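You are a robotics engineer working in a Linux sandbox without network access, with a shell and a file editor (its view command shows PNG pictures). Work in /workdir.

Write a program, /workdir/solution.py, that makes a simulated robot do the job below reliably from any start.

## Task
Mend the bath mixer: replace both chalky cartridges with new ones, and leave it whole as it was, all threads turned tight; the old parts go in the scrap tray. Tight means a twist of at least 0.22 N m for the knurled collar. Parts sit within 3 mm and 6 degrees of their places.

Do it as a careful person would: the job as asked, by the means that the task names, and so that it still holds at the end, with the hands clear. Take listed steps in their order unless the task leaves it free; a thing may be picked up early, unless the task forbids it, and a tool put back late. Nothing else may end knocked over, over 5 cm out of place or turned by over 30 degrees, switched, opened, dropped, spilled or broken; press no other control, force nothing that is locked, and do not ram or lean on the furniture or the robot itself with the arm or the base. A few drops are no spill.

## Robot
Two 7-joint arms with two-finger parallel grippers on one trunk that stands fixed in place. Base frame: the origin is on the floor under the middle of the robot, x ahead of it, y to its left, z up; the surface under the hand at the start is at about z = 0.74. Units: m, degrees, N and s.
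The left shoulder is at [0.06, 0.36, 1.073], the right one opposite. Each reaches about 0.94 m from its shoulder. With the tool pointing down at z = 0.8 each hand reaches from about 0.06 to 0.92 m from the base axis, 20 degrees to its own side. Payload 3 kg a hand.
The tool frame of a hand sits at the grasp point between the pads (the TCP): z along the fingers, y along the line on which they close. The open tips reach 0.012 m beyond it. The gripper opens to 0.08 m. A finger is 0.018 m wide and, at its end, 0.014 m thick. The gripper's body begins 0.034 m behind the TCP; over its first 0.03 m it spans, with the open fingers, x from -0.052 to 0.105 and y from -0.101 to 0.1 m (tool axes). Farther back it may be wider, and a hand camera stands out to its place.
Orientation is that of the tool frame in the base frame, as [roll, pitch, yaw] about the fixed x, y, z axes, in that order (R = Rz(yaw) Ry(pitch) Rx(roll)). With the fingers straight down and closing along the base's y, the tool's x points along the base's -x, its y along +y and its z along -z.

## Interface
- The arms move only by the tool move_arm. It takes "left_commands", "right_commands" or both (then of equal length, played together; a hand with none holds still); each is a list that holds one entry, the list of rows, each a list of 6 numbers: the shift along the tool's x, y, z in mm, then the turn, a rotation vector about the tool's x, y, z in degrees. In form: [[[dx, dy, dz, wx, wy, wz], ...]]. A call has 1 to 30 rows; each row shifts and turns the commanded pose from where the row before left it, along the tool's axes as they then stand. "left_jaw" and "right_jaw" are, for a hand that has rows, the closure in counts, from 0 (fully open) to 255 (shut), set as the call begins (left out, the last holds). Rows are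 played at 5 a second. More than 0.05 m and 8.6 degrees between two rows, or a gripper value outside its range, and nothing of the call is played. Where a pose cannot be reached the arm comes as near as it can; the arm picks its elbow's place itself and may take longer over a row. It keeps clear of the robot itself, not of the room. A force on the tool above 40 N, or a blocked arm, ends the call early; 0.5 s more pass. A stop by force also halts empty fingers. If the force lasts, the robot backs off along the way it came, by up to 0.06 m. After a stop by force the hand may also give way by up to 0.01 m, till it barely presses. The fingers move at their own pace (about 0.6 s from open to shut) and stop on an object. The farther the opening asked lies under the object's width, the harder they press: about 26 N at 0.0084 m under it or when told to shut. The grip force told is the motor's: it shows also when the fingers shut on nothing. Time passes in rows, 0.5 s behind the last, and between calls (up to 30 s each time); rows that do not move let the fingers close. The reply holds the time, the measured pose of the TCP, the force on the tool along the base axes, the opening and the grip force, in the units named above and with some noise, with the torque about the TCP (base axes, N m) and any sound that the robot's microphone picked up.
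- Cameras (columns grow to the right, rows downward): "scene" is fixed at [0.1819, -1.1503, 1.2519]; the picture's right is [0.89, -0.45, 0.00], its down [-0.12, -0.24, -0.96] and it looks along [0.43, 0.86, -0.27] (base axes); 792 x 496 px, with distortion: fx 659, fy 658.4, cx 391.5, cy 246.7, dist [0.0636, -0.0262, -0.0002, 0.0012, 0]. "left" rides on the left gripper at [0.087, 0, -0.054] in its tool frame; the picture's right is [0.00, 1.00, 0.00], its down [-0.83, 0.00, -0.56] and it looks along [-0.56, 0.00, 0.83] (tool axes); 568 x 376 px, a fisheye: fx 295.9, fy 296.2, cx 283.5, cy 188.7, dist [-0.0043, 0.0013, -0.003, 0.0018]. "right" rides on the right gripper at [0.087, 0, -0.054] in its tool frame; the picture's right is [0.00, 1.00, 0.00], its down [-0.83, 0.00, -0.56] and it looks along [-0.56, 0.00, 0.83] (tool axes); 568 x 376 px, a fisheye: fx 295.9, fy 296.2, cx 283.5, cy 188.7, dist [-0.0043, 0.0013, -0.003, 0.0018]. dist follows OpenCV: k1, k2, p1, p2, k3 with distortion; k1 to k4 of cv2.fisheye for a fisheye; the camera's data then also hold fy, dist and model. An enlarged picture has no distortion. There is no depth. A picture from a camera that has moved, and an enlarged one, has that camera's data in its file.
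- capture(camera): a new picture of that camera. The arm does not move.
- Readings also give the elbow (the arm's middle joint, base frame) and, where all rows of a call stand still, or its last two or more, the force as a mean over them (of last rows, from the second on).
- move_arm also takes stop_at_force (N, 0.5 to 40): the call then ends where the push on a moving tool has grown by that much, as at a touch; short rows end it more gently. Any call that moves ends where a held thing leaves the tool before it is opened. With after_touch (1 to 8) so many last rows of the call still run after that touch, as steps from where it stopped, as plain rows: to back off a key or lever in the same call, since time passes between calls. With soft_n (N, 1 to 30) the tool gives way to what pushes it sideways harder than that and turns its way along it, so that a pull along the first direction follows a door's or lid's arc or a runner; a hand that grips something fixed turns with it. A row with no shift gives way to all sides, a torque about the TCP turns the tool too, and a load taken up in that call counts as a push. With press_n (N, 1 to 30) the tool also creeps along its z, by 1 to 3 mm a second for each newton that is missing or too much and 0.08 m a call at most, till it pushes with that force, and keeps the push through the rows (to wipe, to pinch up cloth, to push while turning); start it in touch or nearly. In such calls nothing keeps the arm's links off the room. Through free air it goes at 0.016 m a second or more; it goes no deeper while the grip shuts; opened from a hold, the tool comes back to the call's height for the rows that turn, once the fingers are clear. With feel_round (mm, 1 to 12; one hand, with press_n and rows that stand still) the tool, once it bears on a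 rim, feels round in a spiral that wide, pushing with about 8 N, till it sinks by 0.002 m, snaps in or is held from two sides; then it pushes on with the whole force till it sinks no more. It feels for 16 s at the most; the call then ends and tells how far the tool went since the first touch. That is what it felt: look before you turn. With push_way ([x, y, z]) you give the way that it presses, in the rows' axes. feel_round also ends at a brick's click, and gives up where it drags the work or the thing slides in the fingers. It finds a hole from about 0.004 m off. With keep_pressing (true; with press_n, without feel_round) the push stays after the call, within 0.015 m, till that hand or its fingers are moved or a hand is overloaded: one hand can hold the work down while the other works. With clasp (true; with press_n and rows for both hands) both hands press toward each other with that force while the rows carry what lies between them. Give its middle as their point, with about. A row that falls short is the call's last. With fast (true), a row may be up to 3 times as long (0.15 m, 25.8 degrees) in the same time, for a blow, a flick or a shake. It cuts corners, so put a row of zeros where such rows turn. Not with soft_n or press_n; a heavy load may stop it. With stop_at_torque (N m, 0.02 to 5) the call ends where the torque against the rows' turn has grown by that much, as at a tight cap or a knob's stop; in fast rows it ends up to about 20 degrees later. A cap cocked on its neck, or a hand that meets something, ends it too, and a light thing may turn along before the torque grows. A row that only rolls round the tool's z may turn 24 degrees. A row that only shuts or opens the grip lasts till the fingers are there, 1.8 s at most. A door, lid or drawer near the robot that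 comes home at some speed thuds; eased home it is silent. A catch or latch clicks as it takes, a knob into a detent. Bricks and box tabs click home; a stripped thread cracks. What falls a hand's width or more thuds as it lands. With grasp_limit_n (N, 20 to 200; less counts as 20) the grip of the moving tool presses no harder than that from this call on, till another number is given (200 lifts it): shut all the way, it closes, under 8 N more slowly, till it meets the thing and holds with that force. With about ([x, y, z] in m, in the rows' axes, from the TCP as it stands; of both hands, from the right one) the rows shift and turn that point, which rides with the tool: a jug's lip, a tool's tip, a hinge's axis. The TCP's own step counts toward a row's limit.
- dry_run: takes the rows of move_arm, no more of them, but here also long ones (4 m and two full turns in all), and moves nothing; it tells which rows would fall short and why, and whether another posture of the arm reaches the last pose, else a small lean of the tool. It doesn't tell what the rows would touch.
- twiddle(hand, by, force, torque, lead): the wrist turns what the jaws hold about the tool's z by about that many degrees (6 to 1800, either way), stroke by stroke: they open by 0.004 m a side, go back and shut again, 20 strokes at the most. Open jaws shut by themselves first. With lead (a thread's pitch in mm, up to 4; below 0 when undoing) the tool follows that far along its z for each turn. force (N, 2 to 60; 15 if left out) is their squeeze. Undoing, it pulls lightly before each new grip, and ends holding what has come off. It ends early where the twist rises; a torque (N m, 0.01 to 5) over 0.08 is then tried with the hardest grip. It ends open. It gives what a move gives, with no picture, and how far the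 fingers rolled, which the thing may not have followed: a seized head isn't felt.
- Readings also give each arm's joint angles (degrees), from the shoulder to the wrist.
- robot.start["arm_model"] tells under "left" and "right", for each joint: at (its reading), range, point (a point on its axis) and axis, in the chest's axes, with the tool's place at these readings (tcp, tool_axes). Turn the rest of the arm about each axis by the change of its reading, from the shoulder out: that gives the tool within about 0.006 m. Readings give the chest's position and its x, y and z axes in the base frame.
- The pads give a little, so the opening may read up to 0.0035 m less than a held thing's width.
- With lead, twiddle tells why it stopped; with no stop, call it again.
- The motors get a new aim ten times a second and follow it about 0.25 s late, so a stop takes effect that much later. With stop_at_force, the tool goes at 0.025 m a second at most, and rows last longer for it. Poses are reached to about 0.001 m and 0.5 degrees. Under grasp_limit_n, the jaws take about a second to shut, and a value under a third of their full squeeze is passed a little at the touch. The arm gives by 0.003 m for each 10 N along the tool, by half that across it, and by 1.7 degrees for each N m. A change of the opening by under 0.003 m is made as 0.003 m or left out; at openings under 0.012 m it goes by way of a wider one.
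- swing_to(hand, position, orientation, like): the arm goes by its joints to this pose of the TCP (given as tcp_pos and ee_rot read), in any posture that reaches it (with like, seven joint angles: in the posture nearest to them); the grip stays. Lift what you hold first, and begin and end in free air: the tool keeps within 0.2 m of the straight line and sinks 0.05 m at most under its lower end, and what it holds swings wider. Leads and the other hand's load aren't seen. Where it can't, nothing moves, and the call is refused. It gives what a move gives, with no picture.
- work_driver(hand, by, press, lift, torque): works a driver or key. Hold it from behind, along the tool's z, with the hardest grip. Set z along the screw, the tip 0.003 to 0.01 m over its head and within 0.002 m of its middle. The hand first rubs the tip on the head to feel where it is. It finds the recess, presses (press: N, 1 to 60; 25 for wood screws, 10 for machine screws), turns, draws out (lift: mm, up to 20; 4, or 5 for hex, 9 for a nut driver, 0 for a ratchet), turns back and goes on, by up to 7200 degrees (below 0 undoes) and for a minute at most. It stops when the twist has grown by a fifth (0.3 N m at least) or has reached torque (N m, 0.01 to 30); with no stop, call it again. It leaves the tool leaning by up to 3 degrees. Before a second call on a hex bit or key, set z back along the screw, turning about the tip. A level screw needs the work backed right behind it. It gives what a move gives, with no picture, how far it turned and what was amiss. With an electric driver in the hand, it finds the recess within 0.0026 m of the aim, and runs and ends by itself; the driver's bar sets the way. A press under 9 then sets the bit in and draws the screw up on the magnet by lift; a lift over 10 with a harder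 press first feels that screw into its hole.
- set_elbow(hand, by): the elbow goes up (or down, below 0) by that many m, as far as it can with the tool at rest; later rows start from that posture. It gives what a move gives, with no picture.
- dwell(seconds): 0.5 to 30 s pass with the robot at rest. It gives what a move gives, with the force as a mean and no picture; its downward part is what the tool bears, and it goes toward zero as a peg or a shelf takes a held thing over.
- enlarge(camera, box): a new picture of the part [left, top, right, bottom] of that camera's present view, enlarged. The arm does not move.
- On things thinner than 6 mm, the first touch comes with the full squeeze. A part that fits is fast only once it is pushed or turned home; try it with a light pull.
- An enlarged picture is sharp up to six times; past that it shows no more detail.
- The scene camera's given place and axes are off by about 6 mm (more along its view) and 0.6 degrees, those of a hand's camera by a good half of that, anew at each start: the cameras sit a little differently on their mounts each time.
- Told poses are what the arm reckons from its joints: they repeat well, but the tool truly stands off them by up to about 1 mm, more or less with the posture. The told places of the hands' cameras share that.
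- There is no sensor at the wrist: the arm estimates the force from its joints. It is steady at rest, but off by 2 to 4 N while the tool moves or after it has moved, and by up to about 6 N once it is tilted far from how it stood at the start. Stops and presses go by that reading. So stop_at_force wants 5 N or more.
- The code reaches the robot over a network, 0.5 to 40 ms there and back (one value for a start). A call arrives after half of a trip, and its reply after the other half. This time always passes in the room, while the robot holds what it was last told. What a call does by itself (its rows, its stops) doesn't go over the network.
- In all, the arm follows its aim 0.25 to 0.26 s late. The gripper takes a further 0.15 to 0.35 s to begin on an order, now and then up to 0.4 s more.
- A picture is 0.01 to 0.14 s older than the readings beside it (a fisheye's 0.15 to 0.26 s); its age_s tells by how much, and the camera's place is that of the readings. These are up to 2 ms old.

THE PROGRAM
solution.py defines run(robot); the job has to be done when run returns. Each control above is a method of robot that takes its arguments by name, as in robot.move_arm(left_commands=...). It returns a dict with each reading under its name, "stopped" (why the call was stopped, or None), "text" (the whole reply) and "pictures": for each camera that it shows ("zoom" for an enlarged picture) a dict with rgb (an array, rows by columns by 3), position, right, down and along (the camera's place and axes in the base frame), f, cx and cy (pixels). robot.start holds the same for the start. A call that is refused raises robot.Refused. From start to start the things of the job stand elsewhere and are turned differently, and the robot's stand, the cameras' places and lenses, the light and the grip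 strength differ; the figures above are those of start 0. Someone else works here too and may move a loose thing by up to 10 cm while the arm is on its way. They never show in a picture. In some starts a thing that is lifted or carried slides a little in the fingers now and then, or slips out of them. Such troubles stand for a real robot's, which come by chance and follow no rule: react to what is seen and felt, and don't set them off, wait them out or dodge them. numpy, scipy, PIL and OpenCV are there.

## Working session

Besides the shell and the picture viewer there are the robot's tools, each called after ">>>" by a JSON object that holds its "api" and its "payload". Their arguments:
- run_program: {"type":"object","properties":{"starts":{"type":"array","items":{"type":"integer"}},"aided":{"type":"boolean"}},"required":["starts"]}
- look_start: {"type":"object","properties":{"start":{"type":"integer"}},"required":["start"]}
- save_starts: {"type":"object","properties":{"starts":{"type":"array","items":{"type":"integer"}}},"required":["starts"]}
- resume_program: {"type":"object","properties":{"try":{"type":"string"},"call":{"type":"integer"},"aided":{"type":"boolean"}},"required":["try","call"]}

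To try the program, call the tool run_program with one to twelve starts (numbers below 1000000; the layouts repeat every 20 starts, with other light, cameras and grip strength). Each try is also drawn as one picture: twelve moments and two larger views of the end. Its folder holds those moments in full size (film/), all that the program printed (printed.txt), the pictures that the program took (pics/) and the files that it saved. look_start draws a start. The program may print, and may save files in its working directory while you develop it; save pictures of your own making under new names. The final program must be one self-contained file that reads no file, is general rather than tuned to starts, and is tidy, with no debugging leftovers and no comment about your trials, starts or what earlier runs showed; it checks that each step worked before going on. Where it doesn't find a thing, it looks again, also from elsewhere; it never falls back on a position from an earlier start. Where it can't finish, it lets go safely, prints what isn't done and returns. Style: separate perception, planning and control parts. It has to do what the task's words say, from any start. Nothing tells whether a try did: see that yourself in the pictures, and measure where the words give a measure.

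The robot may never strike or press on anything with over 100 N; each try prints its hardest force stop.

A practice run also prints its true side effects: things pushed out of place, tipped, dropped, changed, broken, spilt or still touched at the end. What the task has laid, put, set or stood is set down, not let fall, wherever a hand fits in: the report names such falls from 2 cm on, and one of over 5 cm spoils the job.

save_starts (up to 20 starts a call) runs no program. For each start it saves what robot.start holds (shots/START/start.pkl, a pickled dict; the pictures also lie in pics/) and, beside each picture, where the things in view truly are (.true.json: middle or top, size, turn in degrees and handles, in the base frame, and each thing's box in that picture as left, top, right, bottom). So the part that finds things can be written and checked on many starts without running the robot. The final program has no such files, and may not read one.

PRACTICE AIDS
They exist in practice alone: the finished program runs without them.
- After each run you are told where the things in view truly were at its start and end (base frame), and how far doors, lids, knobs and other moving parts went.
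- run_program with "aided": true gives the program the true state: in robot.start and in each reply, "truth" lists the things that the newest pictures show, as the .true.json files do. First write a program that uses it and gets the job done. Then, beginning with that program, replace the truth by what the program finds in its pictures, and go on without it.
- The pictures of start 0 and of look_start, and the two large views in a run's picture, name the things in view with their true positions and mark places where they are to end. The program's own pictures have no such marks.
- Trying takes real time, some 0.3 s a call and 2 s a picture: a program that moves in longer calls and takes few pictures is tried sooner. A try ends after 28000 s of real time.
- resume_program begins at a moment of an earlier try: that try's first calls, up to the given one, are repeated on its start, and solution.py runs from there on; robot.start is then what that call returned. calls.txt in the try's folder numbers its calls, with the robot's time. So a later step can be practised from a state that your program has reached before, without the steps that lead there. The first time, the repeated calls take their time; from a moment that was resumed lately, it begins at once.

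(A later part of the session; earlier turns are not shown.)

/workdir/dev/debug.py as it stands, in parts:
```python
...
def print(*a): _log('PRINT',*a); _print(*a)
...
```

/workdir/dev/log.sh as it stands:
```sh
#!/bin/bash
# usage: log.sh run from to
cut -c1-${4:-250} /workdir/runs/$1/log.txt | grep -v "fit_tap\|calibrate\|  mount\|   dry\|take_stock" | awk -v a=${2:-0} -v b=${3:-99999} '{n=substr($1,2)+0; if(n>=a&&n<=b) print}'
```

>>> {"api": "run_program", "payload": {"starts": [1,4,5,12,13,14], "aided": true}}

```text
start 1: the program ran to its end; ended at 1533 s after 783 calls; force stops 0; side effects: none; picture: runs/023_start1/film.png
truly, at the start (base frame, m): brass cartridge middle [0.608, 0.287, 0.772], turned -14.0 degrees; hot tap handle middle [0.68, 0.145, 0.863], turned -90.0 degrees; brass cartridge middle [0.661, 0.44, 0.772], turned 134.0 degrees; cold tap handle middle [0.68, -0.005, 0.863], turned -90.0 degrees; knurled collar middle [0.68, 0.145, 0.821], turned -90.0 degrees; knurled collar middle [0.68, -0.005, 0.821], turned -90.0 degrees; chalky cartridge middle [0.68, 0.145, 0.832], turned -90.0 degrees; chalky cartridge middle [0.68, -0.005, 0.832], turned -90.0 degrees; scrap tray top [0.553, -0.214, 0.744], turned -120.0 degrees; scrap tray middle [0.553, -0.214, 0.752], turned -120.0 degrees; spares block middle [0.69, 0.34, 0.749], turned -90.0 degrees; leaflet middle [0.914, 0.065, 0.873], turned -102.0 degrees
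truly, at the end (base frame, m): brass cartridge middle [0.786, 0.059, 0.755], turned -88.0 degrees; hot tap handle middle [0.554, 0.1, 0.758], turned 132.0 degrees; brass cartridge middle [0.68, 0.145, 0.832], turned 134.0 degrees; cold tap handle middle [0.438, -0.075, 0.756], turned -122.0 degrees; knurled collar middle [0.481, 0.219, 0.75], turned -44.0 degrees; knurled collar middle [0.568, 0.054, 0.759], turned -119.0 degrees; chalky cartridge middle [0.603, -0.219, 0.776], turned 0.0 degrees; chalky cartridge middle [0.616, -0.273, 0.776], turned -50.0 degrees; scrap tray top [0.6, -0.252, 0.744], turned -140.0 degrees; scrap tray middle [0.6, -0.252, 0.752], turned -140.0 degrees; spares block middle [0.69, 0.34, 0.749], turned -90.0 degrees
Trying again, as the cold handle slipped out.
Trying again, as the hot handle slipped out.
Trying again, as the cold collar slipped out.
Trying again, as the old cold cartridge slipped out.
Trying again, as the old cold cartridge slipped out.
Trying again, as the right hand did not get there (dropped).
Trying again, as the old cold cartridge slipped out.
Taking stock, as the old cold cartridge did not get to its place.
Trying again, as the new cartridge slipped out.
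Trying again, as no hand finds a way to move the new cartridge.
Trying again, as no hand finds a way to move the new cartridge.
Trying again, as no hand finds a way to move the new cartridge.
Trying again, as no hand finds a way to move the new cartridge.
Trying again, as no hand finds a way to move the new cartridge.
Trying again, as no hand finds a way to move the new cartridge.
Trying again, as no hand finds a way to move the new cartridge.
Trying again, as no hand finds a way to move the new cartridge.
Trying again, as no hand finds a way to move the new cartridge.
Taking stock, as the new cartridge did not get to its place.
Trying again, as no hand finds a way to move the new cartridge.
Trying again, as no hand finds a way to move the new cartridge.
Trying again, as no hand finds a way to move the new cartridge.
Trying again, as no hand finds a way to move the new cartridge.
Trying again, as no hand finds a way to move the new cartridge.
Trying again, as no hand finds a way to move the new cartridge.
Trying again, as no hand finds a way to move the new cartridge.
Trying again, as no hand finds a way to move the new cartridge.
Trying again, as no hand finds a way to move the new cartridge.
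Trying again, as no hand finds a way to move the new cartridge.
Taking stock, as the new cartridge did not get to its place.
The hot tap has no collar in its place.
The hot tap has no handle in its place.
The hot collar has not been tightened.
The cold tap has no new cartridge in its place.
The cold tap has no collar in its place.
The cold tap has no handle in its place.
The cold collar has not been tightened.

start 4: the program ran to its end; ended at 1942 s after 527 calls; force stops 1, the hardest at 40 N; side effects: mixer worn hot was dropped, not set down; picture: runs/023_start4/film.png
truly, at the start (base frame, m): brass cartridge middle [0.795, 0.141, 0.772], turned 57.0 degrees; hot tap handle middle [0.73, 0.145, 0.863], turned -90.0 degrees; brass cartridge middle [0.602, 0.247, 0.772], turned -115.0 degrees; cold tap handle middle [0.73, -0.005, 0.863], turned -90.0 degrees; knurled collar middle [0.73, 0.145, 0.821], turned -90.0 degrees; knurled collar middle [0.73, -0.005, 0.821], turned -90.0 degrees; chalky cartridge middle [0.73, 0.145, 0.832], turned -90.0 degrees; chalky cartridge middle [0.73, -0.005, 0.832], turned -90.0 degrees; scrap tray top [0.735, -0.216, 0.744], turned -75.0 degrees; scrap tray middle [0.735, -0.216, 0.752], turned -75.0 degrees; spares block middle [0.74, 0.34, 0.749], turned -90.0 degrees; leaflet middle [0.955, 0.17, 0.873], turned -94.0 degrees
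truly, at the end (base frame, m): brass cartridge middle [0.795, 0.141, 0.772], turned 57.0 degrees; hot tap handle middle [0.5, 0.22, 0.757], turned -45.0 degrees; brass cartridge middle [0.602, 0.247, 0.772], turned -115.0 degrees; cold tap handle middle [0.539, -0.079, 0.757], turned -45.0 degrees; knurled collar middle [0.523, 0.321, 0.76], turned 53.0 degrees; knurled collar middle [0.589, -0.033, 0.75], turned -49.0 degrees; chalky cartridge middle [0.59, -0.074, 0.754], turned -26.0 degrees; chalky cartridge middle [0.758, -0.204, 0.776], turned -90.0 degrees; scrap tray top [0.735, -0.216, 0.744], turned -75.0 degrees
nged by as much as was asked; the commanded pose now lies on the row's line, as far along as the tool got).
Trying again, as the right hand did not get there (stopped in row 11 (right hand): the force on the tool changed by as much as was asked; the commanded pose now lies on the row's line, as far along as the tool got).
Trying again, as the right hand did not get there (stopped in row 13 (right hand): the force on the tool changed by as much as was asked; the commanded pose now lies on the row's line, as far along as the tool got).
Trying again, as the right hand did not get there (stopped in row 13 (right hand): the force on the tool changed by as much as was asked; the commanded pose now lies on the row's line, as far along as the tool got).
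Trying again, as the right hand did not get there (stopped in row 12 (right hand): the force on the tool changed by as much as was asked; the commanded pose now lies on the row's line, as far along as the tool got).
Trying again, as the right hand did not get there (stopped in row 12 (right hand): the force on the tool changed by as much as was asked; the commanded pose now lies on the row's line, as far along as the tool got).
Trying again, as the right hand did not get there (stopped in row 12 (right hand): the force on the tool changed by as much as was asked; the commanded pose now lies on the row's line, as far along as the tool got).
Trying again, as the right hand did not get there (stopped in row 11 (right hand): the force on the tool passed its limit at 40 N (the readings are from after the stop); the commanded pose is now the measured one).
Trying again, as the right hand did not get there (stopped in row 13 (right hand): the force on the tool changed by as much as was asked; the commanded pose now lies on the row's line, as far along as the tool got).
Trying again, as the right hand did not get there (stopped in row 13 (right hand): the force on the tool changed by as much as was asked; the commanded pose now lies on the row's line, as far along as the tool got).
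Taking stock, as the old hot cartridge did not get to its place.
The old hot cartridge is not in the scrap tray.
The hot tap has no new cartridge in its place.
The hot tap has no collar in its place.
The hot tap has no handle in its place.
The hot collar has not been tightened.
The cold tap has no new cartridge in its place.
The cold tap has no collar in its place.
The cold tap has no handle in its place.
The cold collar has not been tightened.

start 5: the program ran to its end; ended at 961 s after 466 calls; force stops 0; side effects: none; picture: runs/023_start5/film.png
truly, at the start (base frame, m): brass cartridge middle [0.575, 0.118, 0.772], turned -124.0 degrees; hot tap handle middle [0.73, 0.045, 0.863], turned -90.0 degrees; brass cartridge middle [0.808, 0.336, 0.772], turned 106.0 degrees; cold tap handle middle [0.73, -0.105, 0.863], turned -90.0 degrees; knurled collar middle [0.73, 0.045, 0.821], turned -90.0 degrees; knurled collar middle [0.73, -0.105, 0.821], turned -90.0 degrees; chalky cartridge middle [0.73, 0.045, 0.832], turned -90.0 degrees; chalky cartridge middle [0.73, -0.105, 0.832], turned -90.0 degrees; scrap tray top [0.665, -0.239, 0.744], turned -85.0 degrees; scrap tray middle [0.665, -0.239, 0.752], turned -85.0 degrees
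truly, at the end (base frame, m): 
Trying again, as the cold collar slipped out.
Trying again, as the new cartridge slipped out.
Trying again, as no hand finds a way to move the cold collar.
Trying again, as no hand finds a way to move the cold collar.
Trying again, as no hand finds a way to move the cold collar.
Trying again, as no hand finds a way to move the cold collar.
Trying again, as no hand finds a way to move the cold collar.
Trying again, as no hand finds a way to move the cold collar.
Trying again, as no hand finds a way to move the cold collar.
Trying again, as no hand finds a way to move the cold collar.
Trying again, as no hand finds a way to move the cold collar.
Trying again, as no hand finds a way to move the cold collar.
Taking stock, as the cold collar did not get to its place.
Trying again, as no hand finds a way to move the cold collar.
Trying again, as no hand finds a way to move the cold collar.
Trying again, as no hand finds a way to move the cold collar.
Trying again, as no hand finds a way to move the cold collar.
Trying again, as no hand finds a way to move the cold collar.
Trying again, as no hand finds a way to move the cold collar.
Trying again, as no hand finds a way to move the cold collar.
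Trying again, as no hand finds a way to move the cold collar.
Trying again, as no hand finds a way to move the cold collar.
Trying again, as no hand finds a way to move the cold collar.
Taking stock, as the cold collar did not get to its place.
Trying again, as no hand finds a way to move the cold collar.
Trying again, as no hand finds a way to move the cold collar.
Trying again, as no hand finds a way to move the cold collar.
Trying again, as no hand finds a way to move the cold collar.
Trying again, as no hand finds a way to move the cold collar.
Trying again, as no hand finds a way to move the cold collar.
Trying again, as no hand finds a way to move the cold collar.
Trying again, as no hand finds a way to move the cold collar.
Trying again, as no hand finds a way to move the cold collar.
Trying again, as no hand finds a way to move the cold collar.
Taking stock, as the cold collar did not get to its place.
The hot tap has no collar in its place.
The hot tap has no handle in its place.
The hot collar has not been tightened.
The cold tap has no collar in its place.
The cold tap has no handle in its place.
The cold collar has not been tightened.

start 12: the program ran to its end; ended at 823 s after 315 calls; force stops 0; side effects: mixer worn cold was dropped, not set down; picture: runs/023_start12/film.png
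truly, at the start (base frame, m): brass cartridge middle [0.751, 0.042, 0.772], turned -128.0 degrees; hot tap handle middle [0.68, 0.095, 0.863], turned -90.0 degrees; brass cartridge middle [0.629, 0.369, 0.772], turned 103.0 degrees; cold tap handle middle [0.68, -0.055, 0.863], turned -90.0 degrees; knurled collar middle [0.68, 0.095, 0.821], turned -90.0 degrees; knurled collar middle [0.68, -0.055, 0.821], turned -90.0 degrees; chalky cartridge middle [0.68, 0.095, 0.832], turned -90.0 degrees; chalky cartridge middle [0.68, -0.055, 0.832], turned -90.0 degrees; scrap tray top [0.655, -0.202, 0.744], turned -115.0 degrees; scrap tray middle [0.655, -0.202, 0.752], turned -115.0 degrees; spares block middle [0.69, 0.29, 0.749], turned -90.0 degrees; leaflet middle [0.938, -0.036, 0.873], turned -90.0 degrees
truly, at the end (base frame, m): brass cartridge middle [0.751, 0.042, 0.772], turned -128.0 degrees; hot tap handle middle [0.498, 0.022, 0.756], turned -75.0 degrees; brass cartridge middle [0.629, 0.369, 0.772], turned 103.0 degrees; cold tap handle middle [0.481, -0.14, 0.757], turned -135.0 degrees; knurled collar middle [0.3, 0.209, 0.75], turned 89.0 degrees; knurled collar middle [0.532, -0.113, 0.75], turned -7.0 degrees; chalky cartridge middle [0.68, 0.095, 0.832], turned -90.0 degrees; chalky cartridge middle [0.824, 0.007, 0.755], turned 35.0 degrees; scrap tray top [0.655, -0.202, 0.744], turned -115.0 degrees; spares block middle [0.69, 0.29, 0.749], turned -90.0 degrees
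idge.
Trying again, as no hand finds a way to move the old cold cartridge.
Trying again, as no hand finds a way to move the old cold cartridge.
Trying again, as no hand finds a way to move the old cold cartridge.
Trying again, as no hand finds a way to move the old cold cartridge.
Trying again, as no hand finds a way to move the old cold cartridge.
Trying again, as no hand finds a way to move the old cold cartridge.
Trying again, as no hand finds a way to move the old cold cartridge.
Taking stock, as the old cold cartridge did not get to its place.
Trying again, as no hand finds a way to move the old cold cartridge.
Trying again, as no hand finds a way to move the old cold cartridge.
Trying again, as no hand finds a way to move the old cold cartridge.
Trying again, as no hand finds a way to move the old cold cartridge.
Trying again, as no hand finds a way to move the old cold cartridge.
Trying again, as no hand finds a way to move the old cold cartridge.
Trying again, as no hand finds a way to move the old cold cartridge.
Trying again, as no hand finds a way to move the old cold cartridge.
Trying again, as no hand finds a way to move the old cold cartridge.
Trying again, as no hand finds a way to move the old cold cartridge.
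Taking stock, as the old cold cartridge did not get to its place.
Trying again, as no hand finds a way to move the old cold cartridge.
Trying again, as no hand finds a way to move the old cold cartridge.
Trying again, as no hand finds a way to move the old cold cartridge.
Trying again, as no hand finds a way to move the old cold cartridge.
Trying again, as no hand finds a way to move the old cold cartridge.
Trying again, as no hand finds a way to move the old cold cartridge.
Trying again, as no hand finds a way to move the old cold cartridge.
Trying again, as no hand finds a way to move the old cold cartridge.
Trying again, as no hand finds a way to move the old cold cartridge.
Trying again, as no hand finds a way to move the old cold cartridge.
Taking stock, as the old cold cartridge did not get to its place.
The old hot cartridge is not in the scrap tray.
The hot tap has no new cartridge in its place.
The hot tap has no collar in its place.
The hot tap has no handle in its place.
The hot collar has not been tightened.
The old cold cartridge is not in the scrap tray.
The cold tap has no new cartridge in its place.
The cold tap has no collar in its place.
The cold tap has no handle in its place.
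The cold collar has not been tightened.

start 13: the program ran to its end; ended at 757 s after 292 calls; force stops 0; side effects: mixer worn hot was dropped, not set down; picture: runs/023_start13/film.png
truly, at the start (base frame, m): brass cartridge middle [0.793, 0.163, 0.772], turned -7.0 degrees; hot tap handle middle [0.68, 0.095, 0.863], turned -90.0 degrees; brass cartridge middle [0.584, 0.246, 0.772], turned -62.0 degrees; cold tap handle middle [0.68, -0.055, 0.863], turned -90.0 degrees; knurled collar middle [0.68, 0.095, 0.821], turned -90.0 degrees; knurled collar middle [0.68, -0.055, 0.821], turned -90.0 degrees; chalky cartridge middle [0.68, 0.095, 0.832], turned -90.0 degrees; chalky cartridge middle [0.68, -0.055, 0.832], turned -90.0 degrees; scrap tray top [0.607, -0.215, 0.744], turned -54.0 degrees; spares block middle [0.69, 0.29, 0.749], turned -90.0 degrees; scrap tray middle [0.607, -0.215, 0.752], turned -54.0 degrees
truly, at the end (base frame, m): brass cartridge middle [0.793, 0.163, 0.772], turned -7.0 degrees; hot tap handle middle [0.54, 0.162, 0.758], turned -118.0 degrees; brass cartridge middle [0.584, 0.246, 0.772], turned -62.0 degrees; cold tap handle middle [0.481, -0.119, 0.757], turned -45.0 degrees; knurled collar middle [0.578, 0.129, 0.75], turned 91.0 degrees; knurled collar middle [0.42, -0.22, 0.75], turned -99.0 degrees; chalky cartridge middle [0.876, -0.031, 0.755], turned -11.0 degrees; chalky cartridge middle [0.629, -0.198, 0.776], turned -90.0 degrees; scrap tray top [0.607, -0.215, 0.744], turned -54.0 degrees; scrap tray middle [0.607, -0.215, 0.752], turned -54.0 degrees; spares block middle [0.69, 0.29, 0.749], turned -90.0 degrees
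d hot cartridge.
Trying again, as no hand finds a way to move the old hot cartridge.
Trying again, as no hand finds a way to move the old hot cartridge.
Trying again, as no hand finds a way to move the old hot cartridge.
Trying again, as no hand finds a way to move the old hot cartridge.
Trying again, as no hand finds a way to move the old hot cartridge.
Trying again, as no hand finds a way to move the old hot cartridge.
Trying again, as no hand finds a way to move the old hot cartridge.
Trying again, as no hand finds a way to move the old hot cartridge.
Taking stock, as the old hot cartridge did not get to its place.
Trying again, as no hand finds a way to move the old hot cartridge.
Trying again, as no hand finds a way to move the old hot cartridge.
Trying again, as no hand finds a way to move the old hot cartridge.
Trying again, as no hand finds a way to move the old hot cartridge.
Trying again, as no hand finds a way to move the old hot cartridge.
Trying again, as no hand finds a way to move the old hot cartridge.
Trying again, as no hand finds a way to move the old hot cartridge.
Trying again, as no hand finds a way to move the old hot cartridge.
Trying again, as no hand finds a way to move the old hot cartridge.
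Trying again, as no hand finds a way to move the old hot cartridge.
Taking stock, as the old hot cartridge did not get to its place.
Trying again, as no hand finds a way to move the old hot cartridge.
Trying again, as no hand finds a way to move the old hot cartridge.
Trying again, as no hand finds a way to move the old hot cartridge.
Trying again, as no hand finds a way to move the old hot cartridge.
Trying again, as no hand finds a way to move the old hot cartridge.
Trying again, as no hand finds a way to move the old hot cartridge.
Trying again, as no hand finds a way to move the old hot cartridge.
Trying again, as no hand finds a way to move the old hot cartridge.
Trying again, as no hand finds a way to move the old hot cartridge.
Trying again, as no hand finds a way to move the old hot cartridge.
Taking stock, as the old hot cartridge did not get to its place.
The old hot cartridge is not in the scrap tray.
The hot tap has no new cartridge in its place.
The hot tap has no collar in its place.
The hot tap has no handle in its place.
The hot collar has not been tightened.
The cold tap has no new cartridge in its place.
The cold tap has no collar in its place.
The cold tap has no handle in its place.
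The cold collar has not been tightened.

start 14: the program ran to its end; ended at 745 s after 324 calls; force stops 0; side effects: mixer worn hot was dropped, not set down; picture: runs/023_start14/film.png
truly, at the start (base frame, m): brass cartridge middle [0.784, 0.162, 0.772], turned 120.0 degrees; hot tap handle middle [0.68, 0.195, 0.863], turned -90.0 degrees; brass cartridge middle [0.569, 0.37, 0.772], turned 14.0 degrees; cold tap handle middle [0.68, 0.045, 0.863], turned -90.0 degrees; knurled collar middle [0.68, 0.195, 0.821], turned -90.0 degrees; knurled collar middle [0.68, 0.045, 0.821], turned -90.0 degrees; chalky cartridge middle [0.68, 0.195, 0.832], turned -90.0 degrees; chalky cartridge middle [0.68, 0.045, 0.832], turned -90.0 degrees; scrap tray top [0.624, -0.167, 0.744], turned -113.0 degrees; scrap tray middle [0.624, -0.167, 0.752], turned -113.0 degrees
truly, at the end (base frame, m): brass cartridge middle [0.784, 0.162, 0.772], turned 120.0 degrees; hot tap handle middle [0.48, 0.28, 0.757], turned -135.0 degrees; brass cartridge middle [0.569, 0.37, 0.772], turned 14.0 degrees; cold tap handle middle [0.487, 0.082, 0.758], turned -169.0 degrees; knurled collar middle [0.42, 0.178, 0.75], turned -25.0 degrees; knurled collar middle [0.38, 0.059, 0.75], turned -30.0 degrees; chalky cartridge middle [0.608, 0.22, 0.755], turned -137.0 degrees; chalky cartridge middle [0.606, -0.161, 0.776], turned -96.0 degrees; scrap tray top [0.624, -0.167, 0.744], turned -113.0 degrees; spares block middle [0.69, 0.39, 0.749], turned -90.0 degrees
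d hot cartridge.
Trying again, as no hand finds a way to move the old hot cartridge.
Trying again, as no hand finds a way to move the old hot cartridge.
Trying again, as no hand finds a way to move the old hot cartridge.
Trying again, as no hand finds a way to move the old hot cartridge.
Trying again, as no hand finds a way to move the old hot cartridge.
Trying again, as no hand finds a way to move the old hot cartridge.
Trying again, as no hand finds a way to move the old hot cartridge.
Trying again, as no hand finds a way to move the old hot cartridge.
Taking stock, as the old hot cartridge did not get to its place.
Trying again, as no hand finds a way to move the old hot cartridge.
Trying again, as no hand finds a way to move the old hot cartridge.
Trying again, as no hand finds a way to move the old hot cartridge.
Trying again, as no hand finds a way to move the old hot cartridge.
Trying again, as no hand finds a way to move the old hot cartridge.
Trying again, as no hand finds a way to move the old hot cartridge.
Trying again, as no hand finds a way to move the old hot cartridge.
Trying again, as no hand finds a way to move the old hot cartridge.
Trying again, as no hand finds a way to move the old hot cartridge.
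Trying again, as no hand finds a way to move the old hot cartridge.
Taking stock, as the old hot cartridge did not get to its place.
Trying again, as no hand finds a way to move the old hot cartridge.
Trying again, as no hand finds a way to move the old hot cartridge.
Trying again, as no hand finds a way to move the old hot cartridge.
Trying again, as no hand finds a way to move the old hot cartridge.
Trying again, as no hand finds a way to move the old hot cartridge.
Trying again, as no hand finds a way to move the old hot cartridge.
Trying again, as no hand finds a way to move the old hot cartridge.
Trying again, as no hand finds a way to move the old hot cartridge.
Trying again, as no hand finds a way to move the old hot cartridge.
Trying again, as no hand finds a way to move the old hot cartridge.
Taking stock, as the old hot cartridge did not get to its place.
The old hot cartridge is not in the scrap tray.
The hot tap has no new cartridge in its place.
The hot tap has no collar in its place.
The hot tap has no handle in its place.
The hot collar has not been tightened.
The cold tap has no new cartridge in its place.
The cold tap has no collar in its place.
The cold tap has no handle in its place.
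The cold collar has not been tightened.
```

```bash
cd /workdir && for s in 1 4 5 12 13 14; do echo == $s; grep -h "DROP\|end cpu\|hand_over" runs/023_start$s/log.txt | cut -c1-120; done; ls runs/023_start1 | grep -v fit; ls runs/023_start1/film; cat dev/mont.py
```

```text
== 1
[90 t132] DROP cold handle [ 0.5694 -0.0326  0.7783]
[112 t168] DROP hot handle [0.6607 0.1534 0.8762]
[234 t586] DROP cold collar [ 0.6193 -0.0013  0.84  ]
[256 t620] DROP old cold cartridge [ 0.6314 -0.1066  0.7822]
[312 t778] hand_over ['right', 'old cold cartridge', 'left']
[392 t864] DROP old cold cartridge [ 0.4827 -0.0741  0.7852]
[416 t958] hand_over ['right', 'old cold cartridge', 'left']
[423 t967] DROP old cold cartridge [ 0.3485 -0.181   0.7717]
[426 t970] hand_over ['right', 'old cold cartridge', 'left']
[453 t1023] hand_over ['right', 'old cold cartridge', 'left']
[532 t1107] DROP old cold cartridge [ 0.4991 -0.1204  0.7788]
[558 t1218] hand_over ['left', 'old cold cartridge', 'right']
[615 t1273] hand_over ['left', 'old cold cartridge', 'right']
[773 t1492] DROP new cartridge [0.6582 0.0847 0.8402]
[783 t1533] end cpu 657.323700721 real 2287.078819990158 rss 525.21484375
== 4
[175 t374] DROP hot collar [0.7316 0.1457 0.8498]
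[209 t463] DROP hot collar [0.6034 0.2745 0.8161]
[267 t669] DROP cold collar [ 0.5889 -0.0403  0.8038]
[313 t735] DROP old hot cartridge [ 0.7238 -0.0746  0.8213]
[527 t1942] end cpu 1505.713199081 real 3461.0433642864227 rss 537.16015625
== 5
[219 t578] DROP cold collar [ 0.6502 -0.1711  0.8228]
[305 t698] DROP new cartridge [0.75   0.1239 0.8002]
[328 t737] hand_over ['left', 'new cartridge', 'right']
[466 t961] end cpu 950.588979265 real 2107.6168801784515 rss 529.44921875
== 12
[118 t175] DROP hot handle [0.5999 0.1294 0.822 ]
[157 t348] DROP hot collar [0.6389 0.1118 0.8764]
[201 t522] DROP cold collar [ 0.6805 -0.0547  0.8775]
[234 t596] DROP cold collar [ 0.6798 -0.0543  0.8585]
[266 t672] DROP cold collar [ 0.528  -0.0951  0.7848]
[287 t706] DROP old cold cartridge [ 0.6743 -0.0981  0.838 ]
[315 t823] end cpu 227.78367911 real 1101.5725073814392 rss 528.41796875
== 13
[117 t171] DROP hot handle [0.6008 0.1283 0.8217]
[165 t414] DROP hot collar [0.5925 0.1242 0.8224]
[264 t661] DROP old hot cartridge [0.6645 0.0512 0.8362]
[292 t757] end cpu 175.172767836 real 911.7168507575989 rss 525.08203125
== 14
[88 t129] DROP cold handle [0.5201 0.1053 0.8019]
[190 t417] DROP hot collar [0.4196 0.1806 0.7525]
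[301 t679] DROP old hot cartridge [0.6633 0.0755 0.8366]
[324 t746] end cpu 548.547744568 real 1481.7965772151947 rss 526.9140625
calls.txt
film
film.png
log.txt
pics
printed.txt
solution.py
00_0s.png
01_37s.png
02_75s.png
03_126s.png
04_178s.png
05_321s.png
06_506s.png
07_718s.png
08_942s.png
09_1173s.png
10_1373s.png
11_1533s.png
import sys,glob
from PIL import Image, ImageDraw
def mont(fs,out='/workdir/tmp/a.png',cols=2,scale=1.0):
    ims=[Image.open(f).convert('RGB') if isinstance(f,str) else Image.fromarray(f) for f in fs]
    ims=[i.resize((int(i.width*scale),int(i.height*scale)),Image.LANCZOS) for i in ims]
    w=max(i.width for i in ims);h=max(i.height for i in ims)
    im=Image.new('RGB',(w*cols,h*((len(ims)+cols-1)//cols)))
    for k,i in enumerate(ims):
        if isinstance(fs[k],str): ImageDraw.Draw(i).text((3,3),fs[k].split('/')[-1],fill=(255,0,255))
        im.paste(i,((k%cols)*w,(k//cols)*h))
    im.save(out)
if __name__=='__main__':
    mont(sys.argv[3:],cols=int(sys.argv[1]),scale=float(sys.argv[2]))
```

```bash
cd /workdir && fs=""; for s in 1 4 5 12 13 14; do f=$(ls runs/023_start$s/pics/*_left.png runs/023_start$s/pics/*_right.png 2>/dev/null | sort -t/ -k4 | tail -1); fs="$fs $f"; done; echo $fs; python3 dev/mont.py 3 0.9 $fs; cp tmp/a.png tmp/b.png;  fs=""; for s in 1 4 5 12 13 14; do f=$(ls runs/023_start$s/fit*.jpg | tail -1); fs="$fs $f"; done; python3 dev/mont.py 3 0.7 $fs
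```

```text
runs/023_start1/pics/837_left.png runs/023_start4/pics/580_right.png runs/023_start5/pics/458_left.png runs/023_start12/pics/353_right.png runs/023_start13/pics/331_left.png runs/023_start14/pics/362_left.png
```

View /workdir/tmp/b.png

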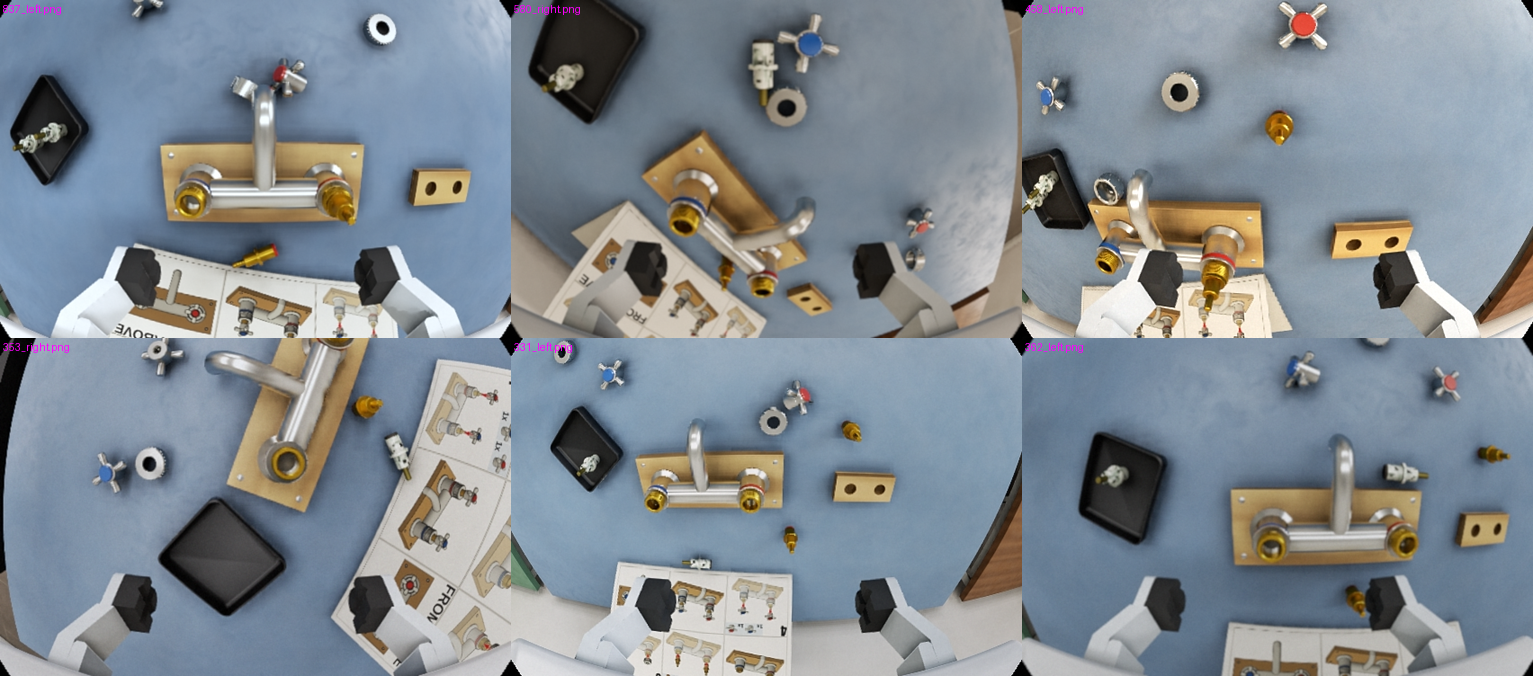

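```bash
cd /workdir && for r in runs/01[6-9]* runs/02[01]*; do [ -f $r/log.txt ] && grep -H "slipped\|does not show in\|slid" $r/log.txt | head -3 | cut -c1-120; done; dev/log.sh 023_start4 313 350 200 | head -40; python3 -c "
import json;print(json.load(open('shots/1/pics/000_left.true.json')))" | cut -c1-900
```

```text
runs/021_start0/log.txt:[474 t1115] PRINT Trying again, as the cold collar slipped out.
runs/021_start11/log.txt:[178 t496] PRINT Trying again, as the hot collar does not show in the fingers.
runs/021_start11/log.txt:[243 t731] PRINT Trying again, as the cold collar slipped out.
runs/021_start11/log.txt:[414 t989] PRINT Trying again, as the new cartridge does not show in the fingers.
runs/021_start17/log.txt:[99 t261] PRINT Trying again, as the cold handle slipped out.
runs/021_start17/log.txt:[534 t1353] PRINT Trying again, as the hot collar slipped out.
runs/021_start7/log.txt:[122 t259] PRINT Trying again, as the hot handle slipped out.
runs/021_start8/log.txt:[246 t785] PRINT Trying again, as the cold collar does not show in the fingers.
runs/021_start8/log.txt:[343 t949] PRINT Trying again, as the new cartridge slipped out.
runs/021_start9/log.txt:[529 t1239] PRINT Trying again, as the hot collar slipped out.
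runs/021_start9/log.txt:[686 t1582] PRINT Trying again, as the cold handle does not show in the fingers.
[313 t735] DROP old hot cartridge [ 0.7238 -0.0746  0.8213]
[315 t739] PRINT Trying again, as the old hot cartridge slipped out.
[315 t739] find_again ['old hot cartridge']
[321 t744]   fit102 recognise old hot cartridge sup 0.18 [ 0.5953 -0.073   0.7414] tilt 0.0 yaw -0 moved [7.3 9.6 1.4] err  0.5s
[321 t744]   fit103 recognise old hot cartridge sup 0.60 [ 0.5756 -0.1023  0.7502] tilt 79.8 yaw 61 moved [3.4 7.6 0.7] err [0.3 0.5 0.9] 3.6s
[321 t744]   fit104 recognise old hot cartridge sup 0.39 [ 0.576  -0.1013  0.749 ] tilt 68.8 yaw 59 moved [2.7 6.8 0.2] err [ 0.6 -0.3  5.5] 6.5s
[321 t744]    lost [] strays [] leaflet True
[321 t744] plan ['old hot cartridge']
[322 t744]    -> right [ 0.6029 -0.0505  0.7598] yaw 62 lean 0 0.059500000000000004 0.032
[322 t744] pick ['old hot cartridge']
[325 t778]    lost [] strays [array([ 0.883 , -0.0402])] leaflet True
[327 t780]   fit105 check old hot cartridge sup 0.67 [ 0.5756 -0.1033  0.7516] tilt 81.5 yaw 61 moved [-0.  -1.   2.2] err [ 0.2 -0.2  1.3] 1.0s
[329 t785]    move_arm right {'stop_at_force': 9} p [0.6031, -0.0505, 0.7715] [-180.0, 0.1, -117.3] F [-1.2, -0.4, 0.9] T [0.16, 0.06, 0.02] w 0.0319 g 0.1 STOP ['stopped in row 12 (right hand): force
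[329 t785] PRINT Trying again, as the right hand did not get there (stopped in row 12 (right hand): the force on the tool changed by as much as was asked; the commanded pose now lies on the row's line
[329 t785] plan ['old hot cartridge']
[330 t785]    -> right [ 0.6027 -0.051   0.7586] yaw 63 lean 0 0.059500000000000004 0.032
[330 t785] pick ['old hot cartridge']
[332 t818]    lost [] strays [array([ 0.8827, -0.0404])] leaflet True
[334 t821]   fit106 check old hot cartridge sup 0.69 [ 0.5756 -0.1035  0.7518] tilt 81.6 yaw 61 moved [ 0.  -0.2  2. ] err [ 0.2 -0.4  1.5] 0.9s
[336 t827]    move_arm right {'stop_at_force': 9} p [0.603, -0.051, 0.7711] [179.8, -0.3, -117.3] F [1.0, -0.7, 1.3] T [0.07, 0.01, 0.03] w 0.0317 g 0.0 STOP ['stopped in row 12 (right hand): force']
[336 t827] PRINT Trying again, as the right hand did not get there (stopped in row 12 (right hand): the force on the tool changed by as much as was asked; the commanded pose now lies on the row's line
[336 t827] plan ['old hot cartridge']
[337 t827]    -> right [ 0.6027 -0.0512  0.7586] yaw 63 lean 0 0.059500000000000004 0.032
[337 t827] pick ['old hot cartridge']
[339 t860]    lost [] strays [array([ 0.8823, -0.0404])] leaflet True
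[341 t863]   fit107 check old hot cartridge sup 0.68 [ 0.5756 -0.1034  0.7518] tilt 81.8 yaw 60 moved [-0.1  0.1  2. ] err [ 0.2 -0.3  1.4] 1.1s
[343 t868]    move_arm right {'stop_at_force': 9} p [0.603, -0.0507, 0.7715] [-179.8, 0.3, -117.3] F [-1.5, 0.7, 1.4] T [-0.01, -0.12, -0.01] w 0.0319 g 0.0 STOP ['stopped in row 12 (right hand): forc
[343 t868] PRINT Trying again, as the right hand did not get there (stopped in row 12 (right hand): the force on the tool changed by as much as was asked; the commanded pose now lies on the row's line
[343 t868] plan ['old hot cartridge']
[344 t868]    -> right [ 0.6027 -0.0511  0.7584] yaw 63 lean 0 0.059500000000000004 0.032
[344 t868] pick ['old hot cartridge']
[346 t901]    lost [] strays [array([ 0.8814, -0.0403])] leaflet True
[348 t904]   fit108 check old hot cartridge sup 0.67 [ 0.5757 -0.1036  0.7515] tilt 81.6 yaw 61 moved [ 0.1 -0.2  1.6] err [ 0.3 -0.5  1.2] 0.7s
[350 t909]    move_arm right {'stop_at_force': 9} p [0.6042, -0.0516, 0.7714] [179.9, 0.1, -117.4] F [-0.2, 1.1, -0.3] T [-0.09, 0.06, 0.16] w 0.0319 g 0.1 STOP ['stopped in row 13 (right hand): force
[350 t909] PRINT Trying again, as the right hand did not get there (stopped in row 13 (right hand): the force on the tool changed by as much as was asked; the commanded pose now lies on the row's line
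[350 t909] plan ['old hot cartridge']
{'time_s': 0.0, 'things': [{'name': 'brass cartridge', 'centre': [0.608, 0.287, 0.772], 'size': [0.027, 0.027, 0.064], 'yaw': -14.0, 'tilt': 0, 'foot_top_z': [0.74, 0.804], 'box': [269, 134, 289, 164]}, {'name': 'hot tap handle', 'centre': [0.68, 0.145, 0.863], 'size': [0.057, 0.057, 0.033], 'yaw': -90.0, 'tilt': 0, 'foot_top_z': [0.846, 0.879], 'box': [147, 218, 191, 255]}, {'name': 'brass cartridge', 'centre': [0.661, 0.44, 0.772], 'size': [0.027, 0.027, 0.064], 'yaw': 134.0, 'tilt': 0, 'foot_top_z': [0.74, 0.804], 'box': [372, 167, 391, 198]}, {'name': 'cold tap handle', 'centre': [0.68, -0.005, 0.863], 'size': [0.057, 0.057, 0.033], 'yaw': -90.0, 'tilt': 0, 'foot_top_z': [0.846, 0.879], 'box': [64, 214, 96, 248]}, {'name': 'knurled collar', 'centre': [0.68, 0.145, 0.821], 'size': [0.04, 0.04, 0.019], 'yaw': -90.0, 'tilt': 0, 'foot_top_z': [0.812, 0.831], 'box': [163, 199, 193, 229]},
```

```bash
cd /workdir && python3 dev/mont.py 3 0.8 $(ls runs/023_start13/fit*.jpg | tail -1) $(ls runs/023_start12/fit*.jpg | tail -1) $(ls runs/023_start4/fit*.jpg | tail -1); dev/log.sh 023_start1 256 480 170 | grep -v "  fit\|lost" | head -70
```

```text
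[256 t620] DROP old cold cartridge [ 0.6314 -0.1066  0.7822]
[258 t623] PRINT Trying again, as the old cold cartridge slipped out.
[258 t623] find_again ['old cold cartridge']
[298 t732] plan ['old cold cartridge']
[301 t760]    -> right [ 0.6247 -0.1032  0.7569] yaw 91 lean 0 0.012 0.043
[301 t760] pick ['old cold cartridge']
[308 t774]    move_arm right {'stop_at_force': 9} p [0.6241, -0.1041, 0.756] [179.9, 0.1, -89.6] F [0.5, -1.3, 2.0] T [-0.01, 0.15, 0.16] w 0.0428 g 0.0  []
[312 t778] hand_over ['right', 'old cold cartridge', 'left']
[321 t795]    move_arm left {'stop_at_force': 9} p [0.4514, 0.024, 0.8814] [155.6, 48.4, 52.7] F [1.6, 1.2, 2.1] T [0.1, 0.08, -0.27] w 0.0422 g 0.1  []
[334 t816] stand ['left', 'old cold cartridge']
[340 t823] release ['left', 'old cold cartridge']
[344 t829] plan ['old cold cartridge']
[379 t842]    -> right [0.4395 0.0392 0.7825] yaw 0 lean 0 0.0425 0.042
[379 t842] pick ['old cold cartridge']
[386 t856]    move_arm right {'stop_at_force': 9} p [0.4399, 0.0401, 0.7829] [-179.7, -0.2, -179.7] F [-0.2, -1.2, 0.8] T [0.28, 0.07, 0.28] w 0.0422 g 0.1  []
[392 t864] DROP old cold cartridge [ 0.4827 -0.0741  0.7852]
[394 t867] PRINT Trying again, as the old cold cartridge slipped out.
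[394 t867] find_again ['old cold cartridge']
[404 t872] plan ['old cold cartridge']
[405 t872]    -> right [ 0.5998 -0.1178  0.7588] yaw -11 lean 0 0.059500000000000004 0.032
[405 t872] pick ['old cold cartridge']
[412 t953]    move_arm right {'stop_at_force': 9} p [0.5981, -0.1165, 0.7578] [-179.6, 0.0, 168.8] F [0.0, -1.4, 0.7] T [0.14, 0.1, 0.3] w 0.0316 g 0.1  []
[416 t958] hand_over ['right', 'old cold cartridge', 'left']
[422 t965] stand ['right', 'old cold cartridge']
[423 t967] DROP old cold cartridge [ 0.3485 -0.181   0.7717]
[425 t970] PRINT Trying again, as the right hand did not get there (dropped).
[426 t970] hand_over ['right', 'old cold cartridge', 'left']
[430 t977] stand ['right', 'old cold cartridge']
[435 t982] release ['right', 'old cold cartridge']
[439 t988] plan ['old cold cartridge']
[440 t988]    -> right [ 0.3608 -0.182   0.7545] yaw 4 lean 0 0.012 0.043
[440 t988] pick ['old cold cartridge']
[448 t1017]    move_arm right {'stop_at_force': 9} p [0.3608, -0.1813, 0.7555] [179.9, 0.0, -176.0] F [0.4, 0.5, 1.3] T [-0.03, 0.15, 0.17] w 0.0428 g 0.1  []
[453 t1023] hand_over ['right', 'old cold cartridge', 'left']
[462 t1040]    move_arm left {'stop_at_force': 9} p [0.4459, 0.0332, 0.868] [174.9, 40.6, 86.7] F [1.6, 0.2, 0.4] T [0.06, 0.03, -0.19] w 0.0323 g 0.1  []
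[473 t1059] stand ['left', 'old cold cartridge']
[479 t1066] release ['left', 'old cold cartridge']
```

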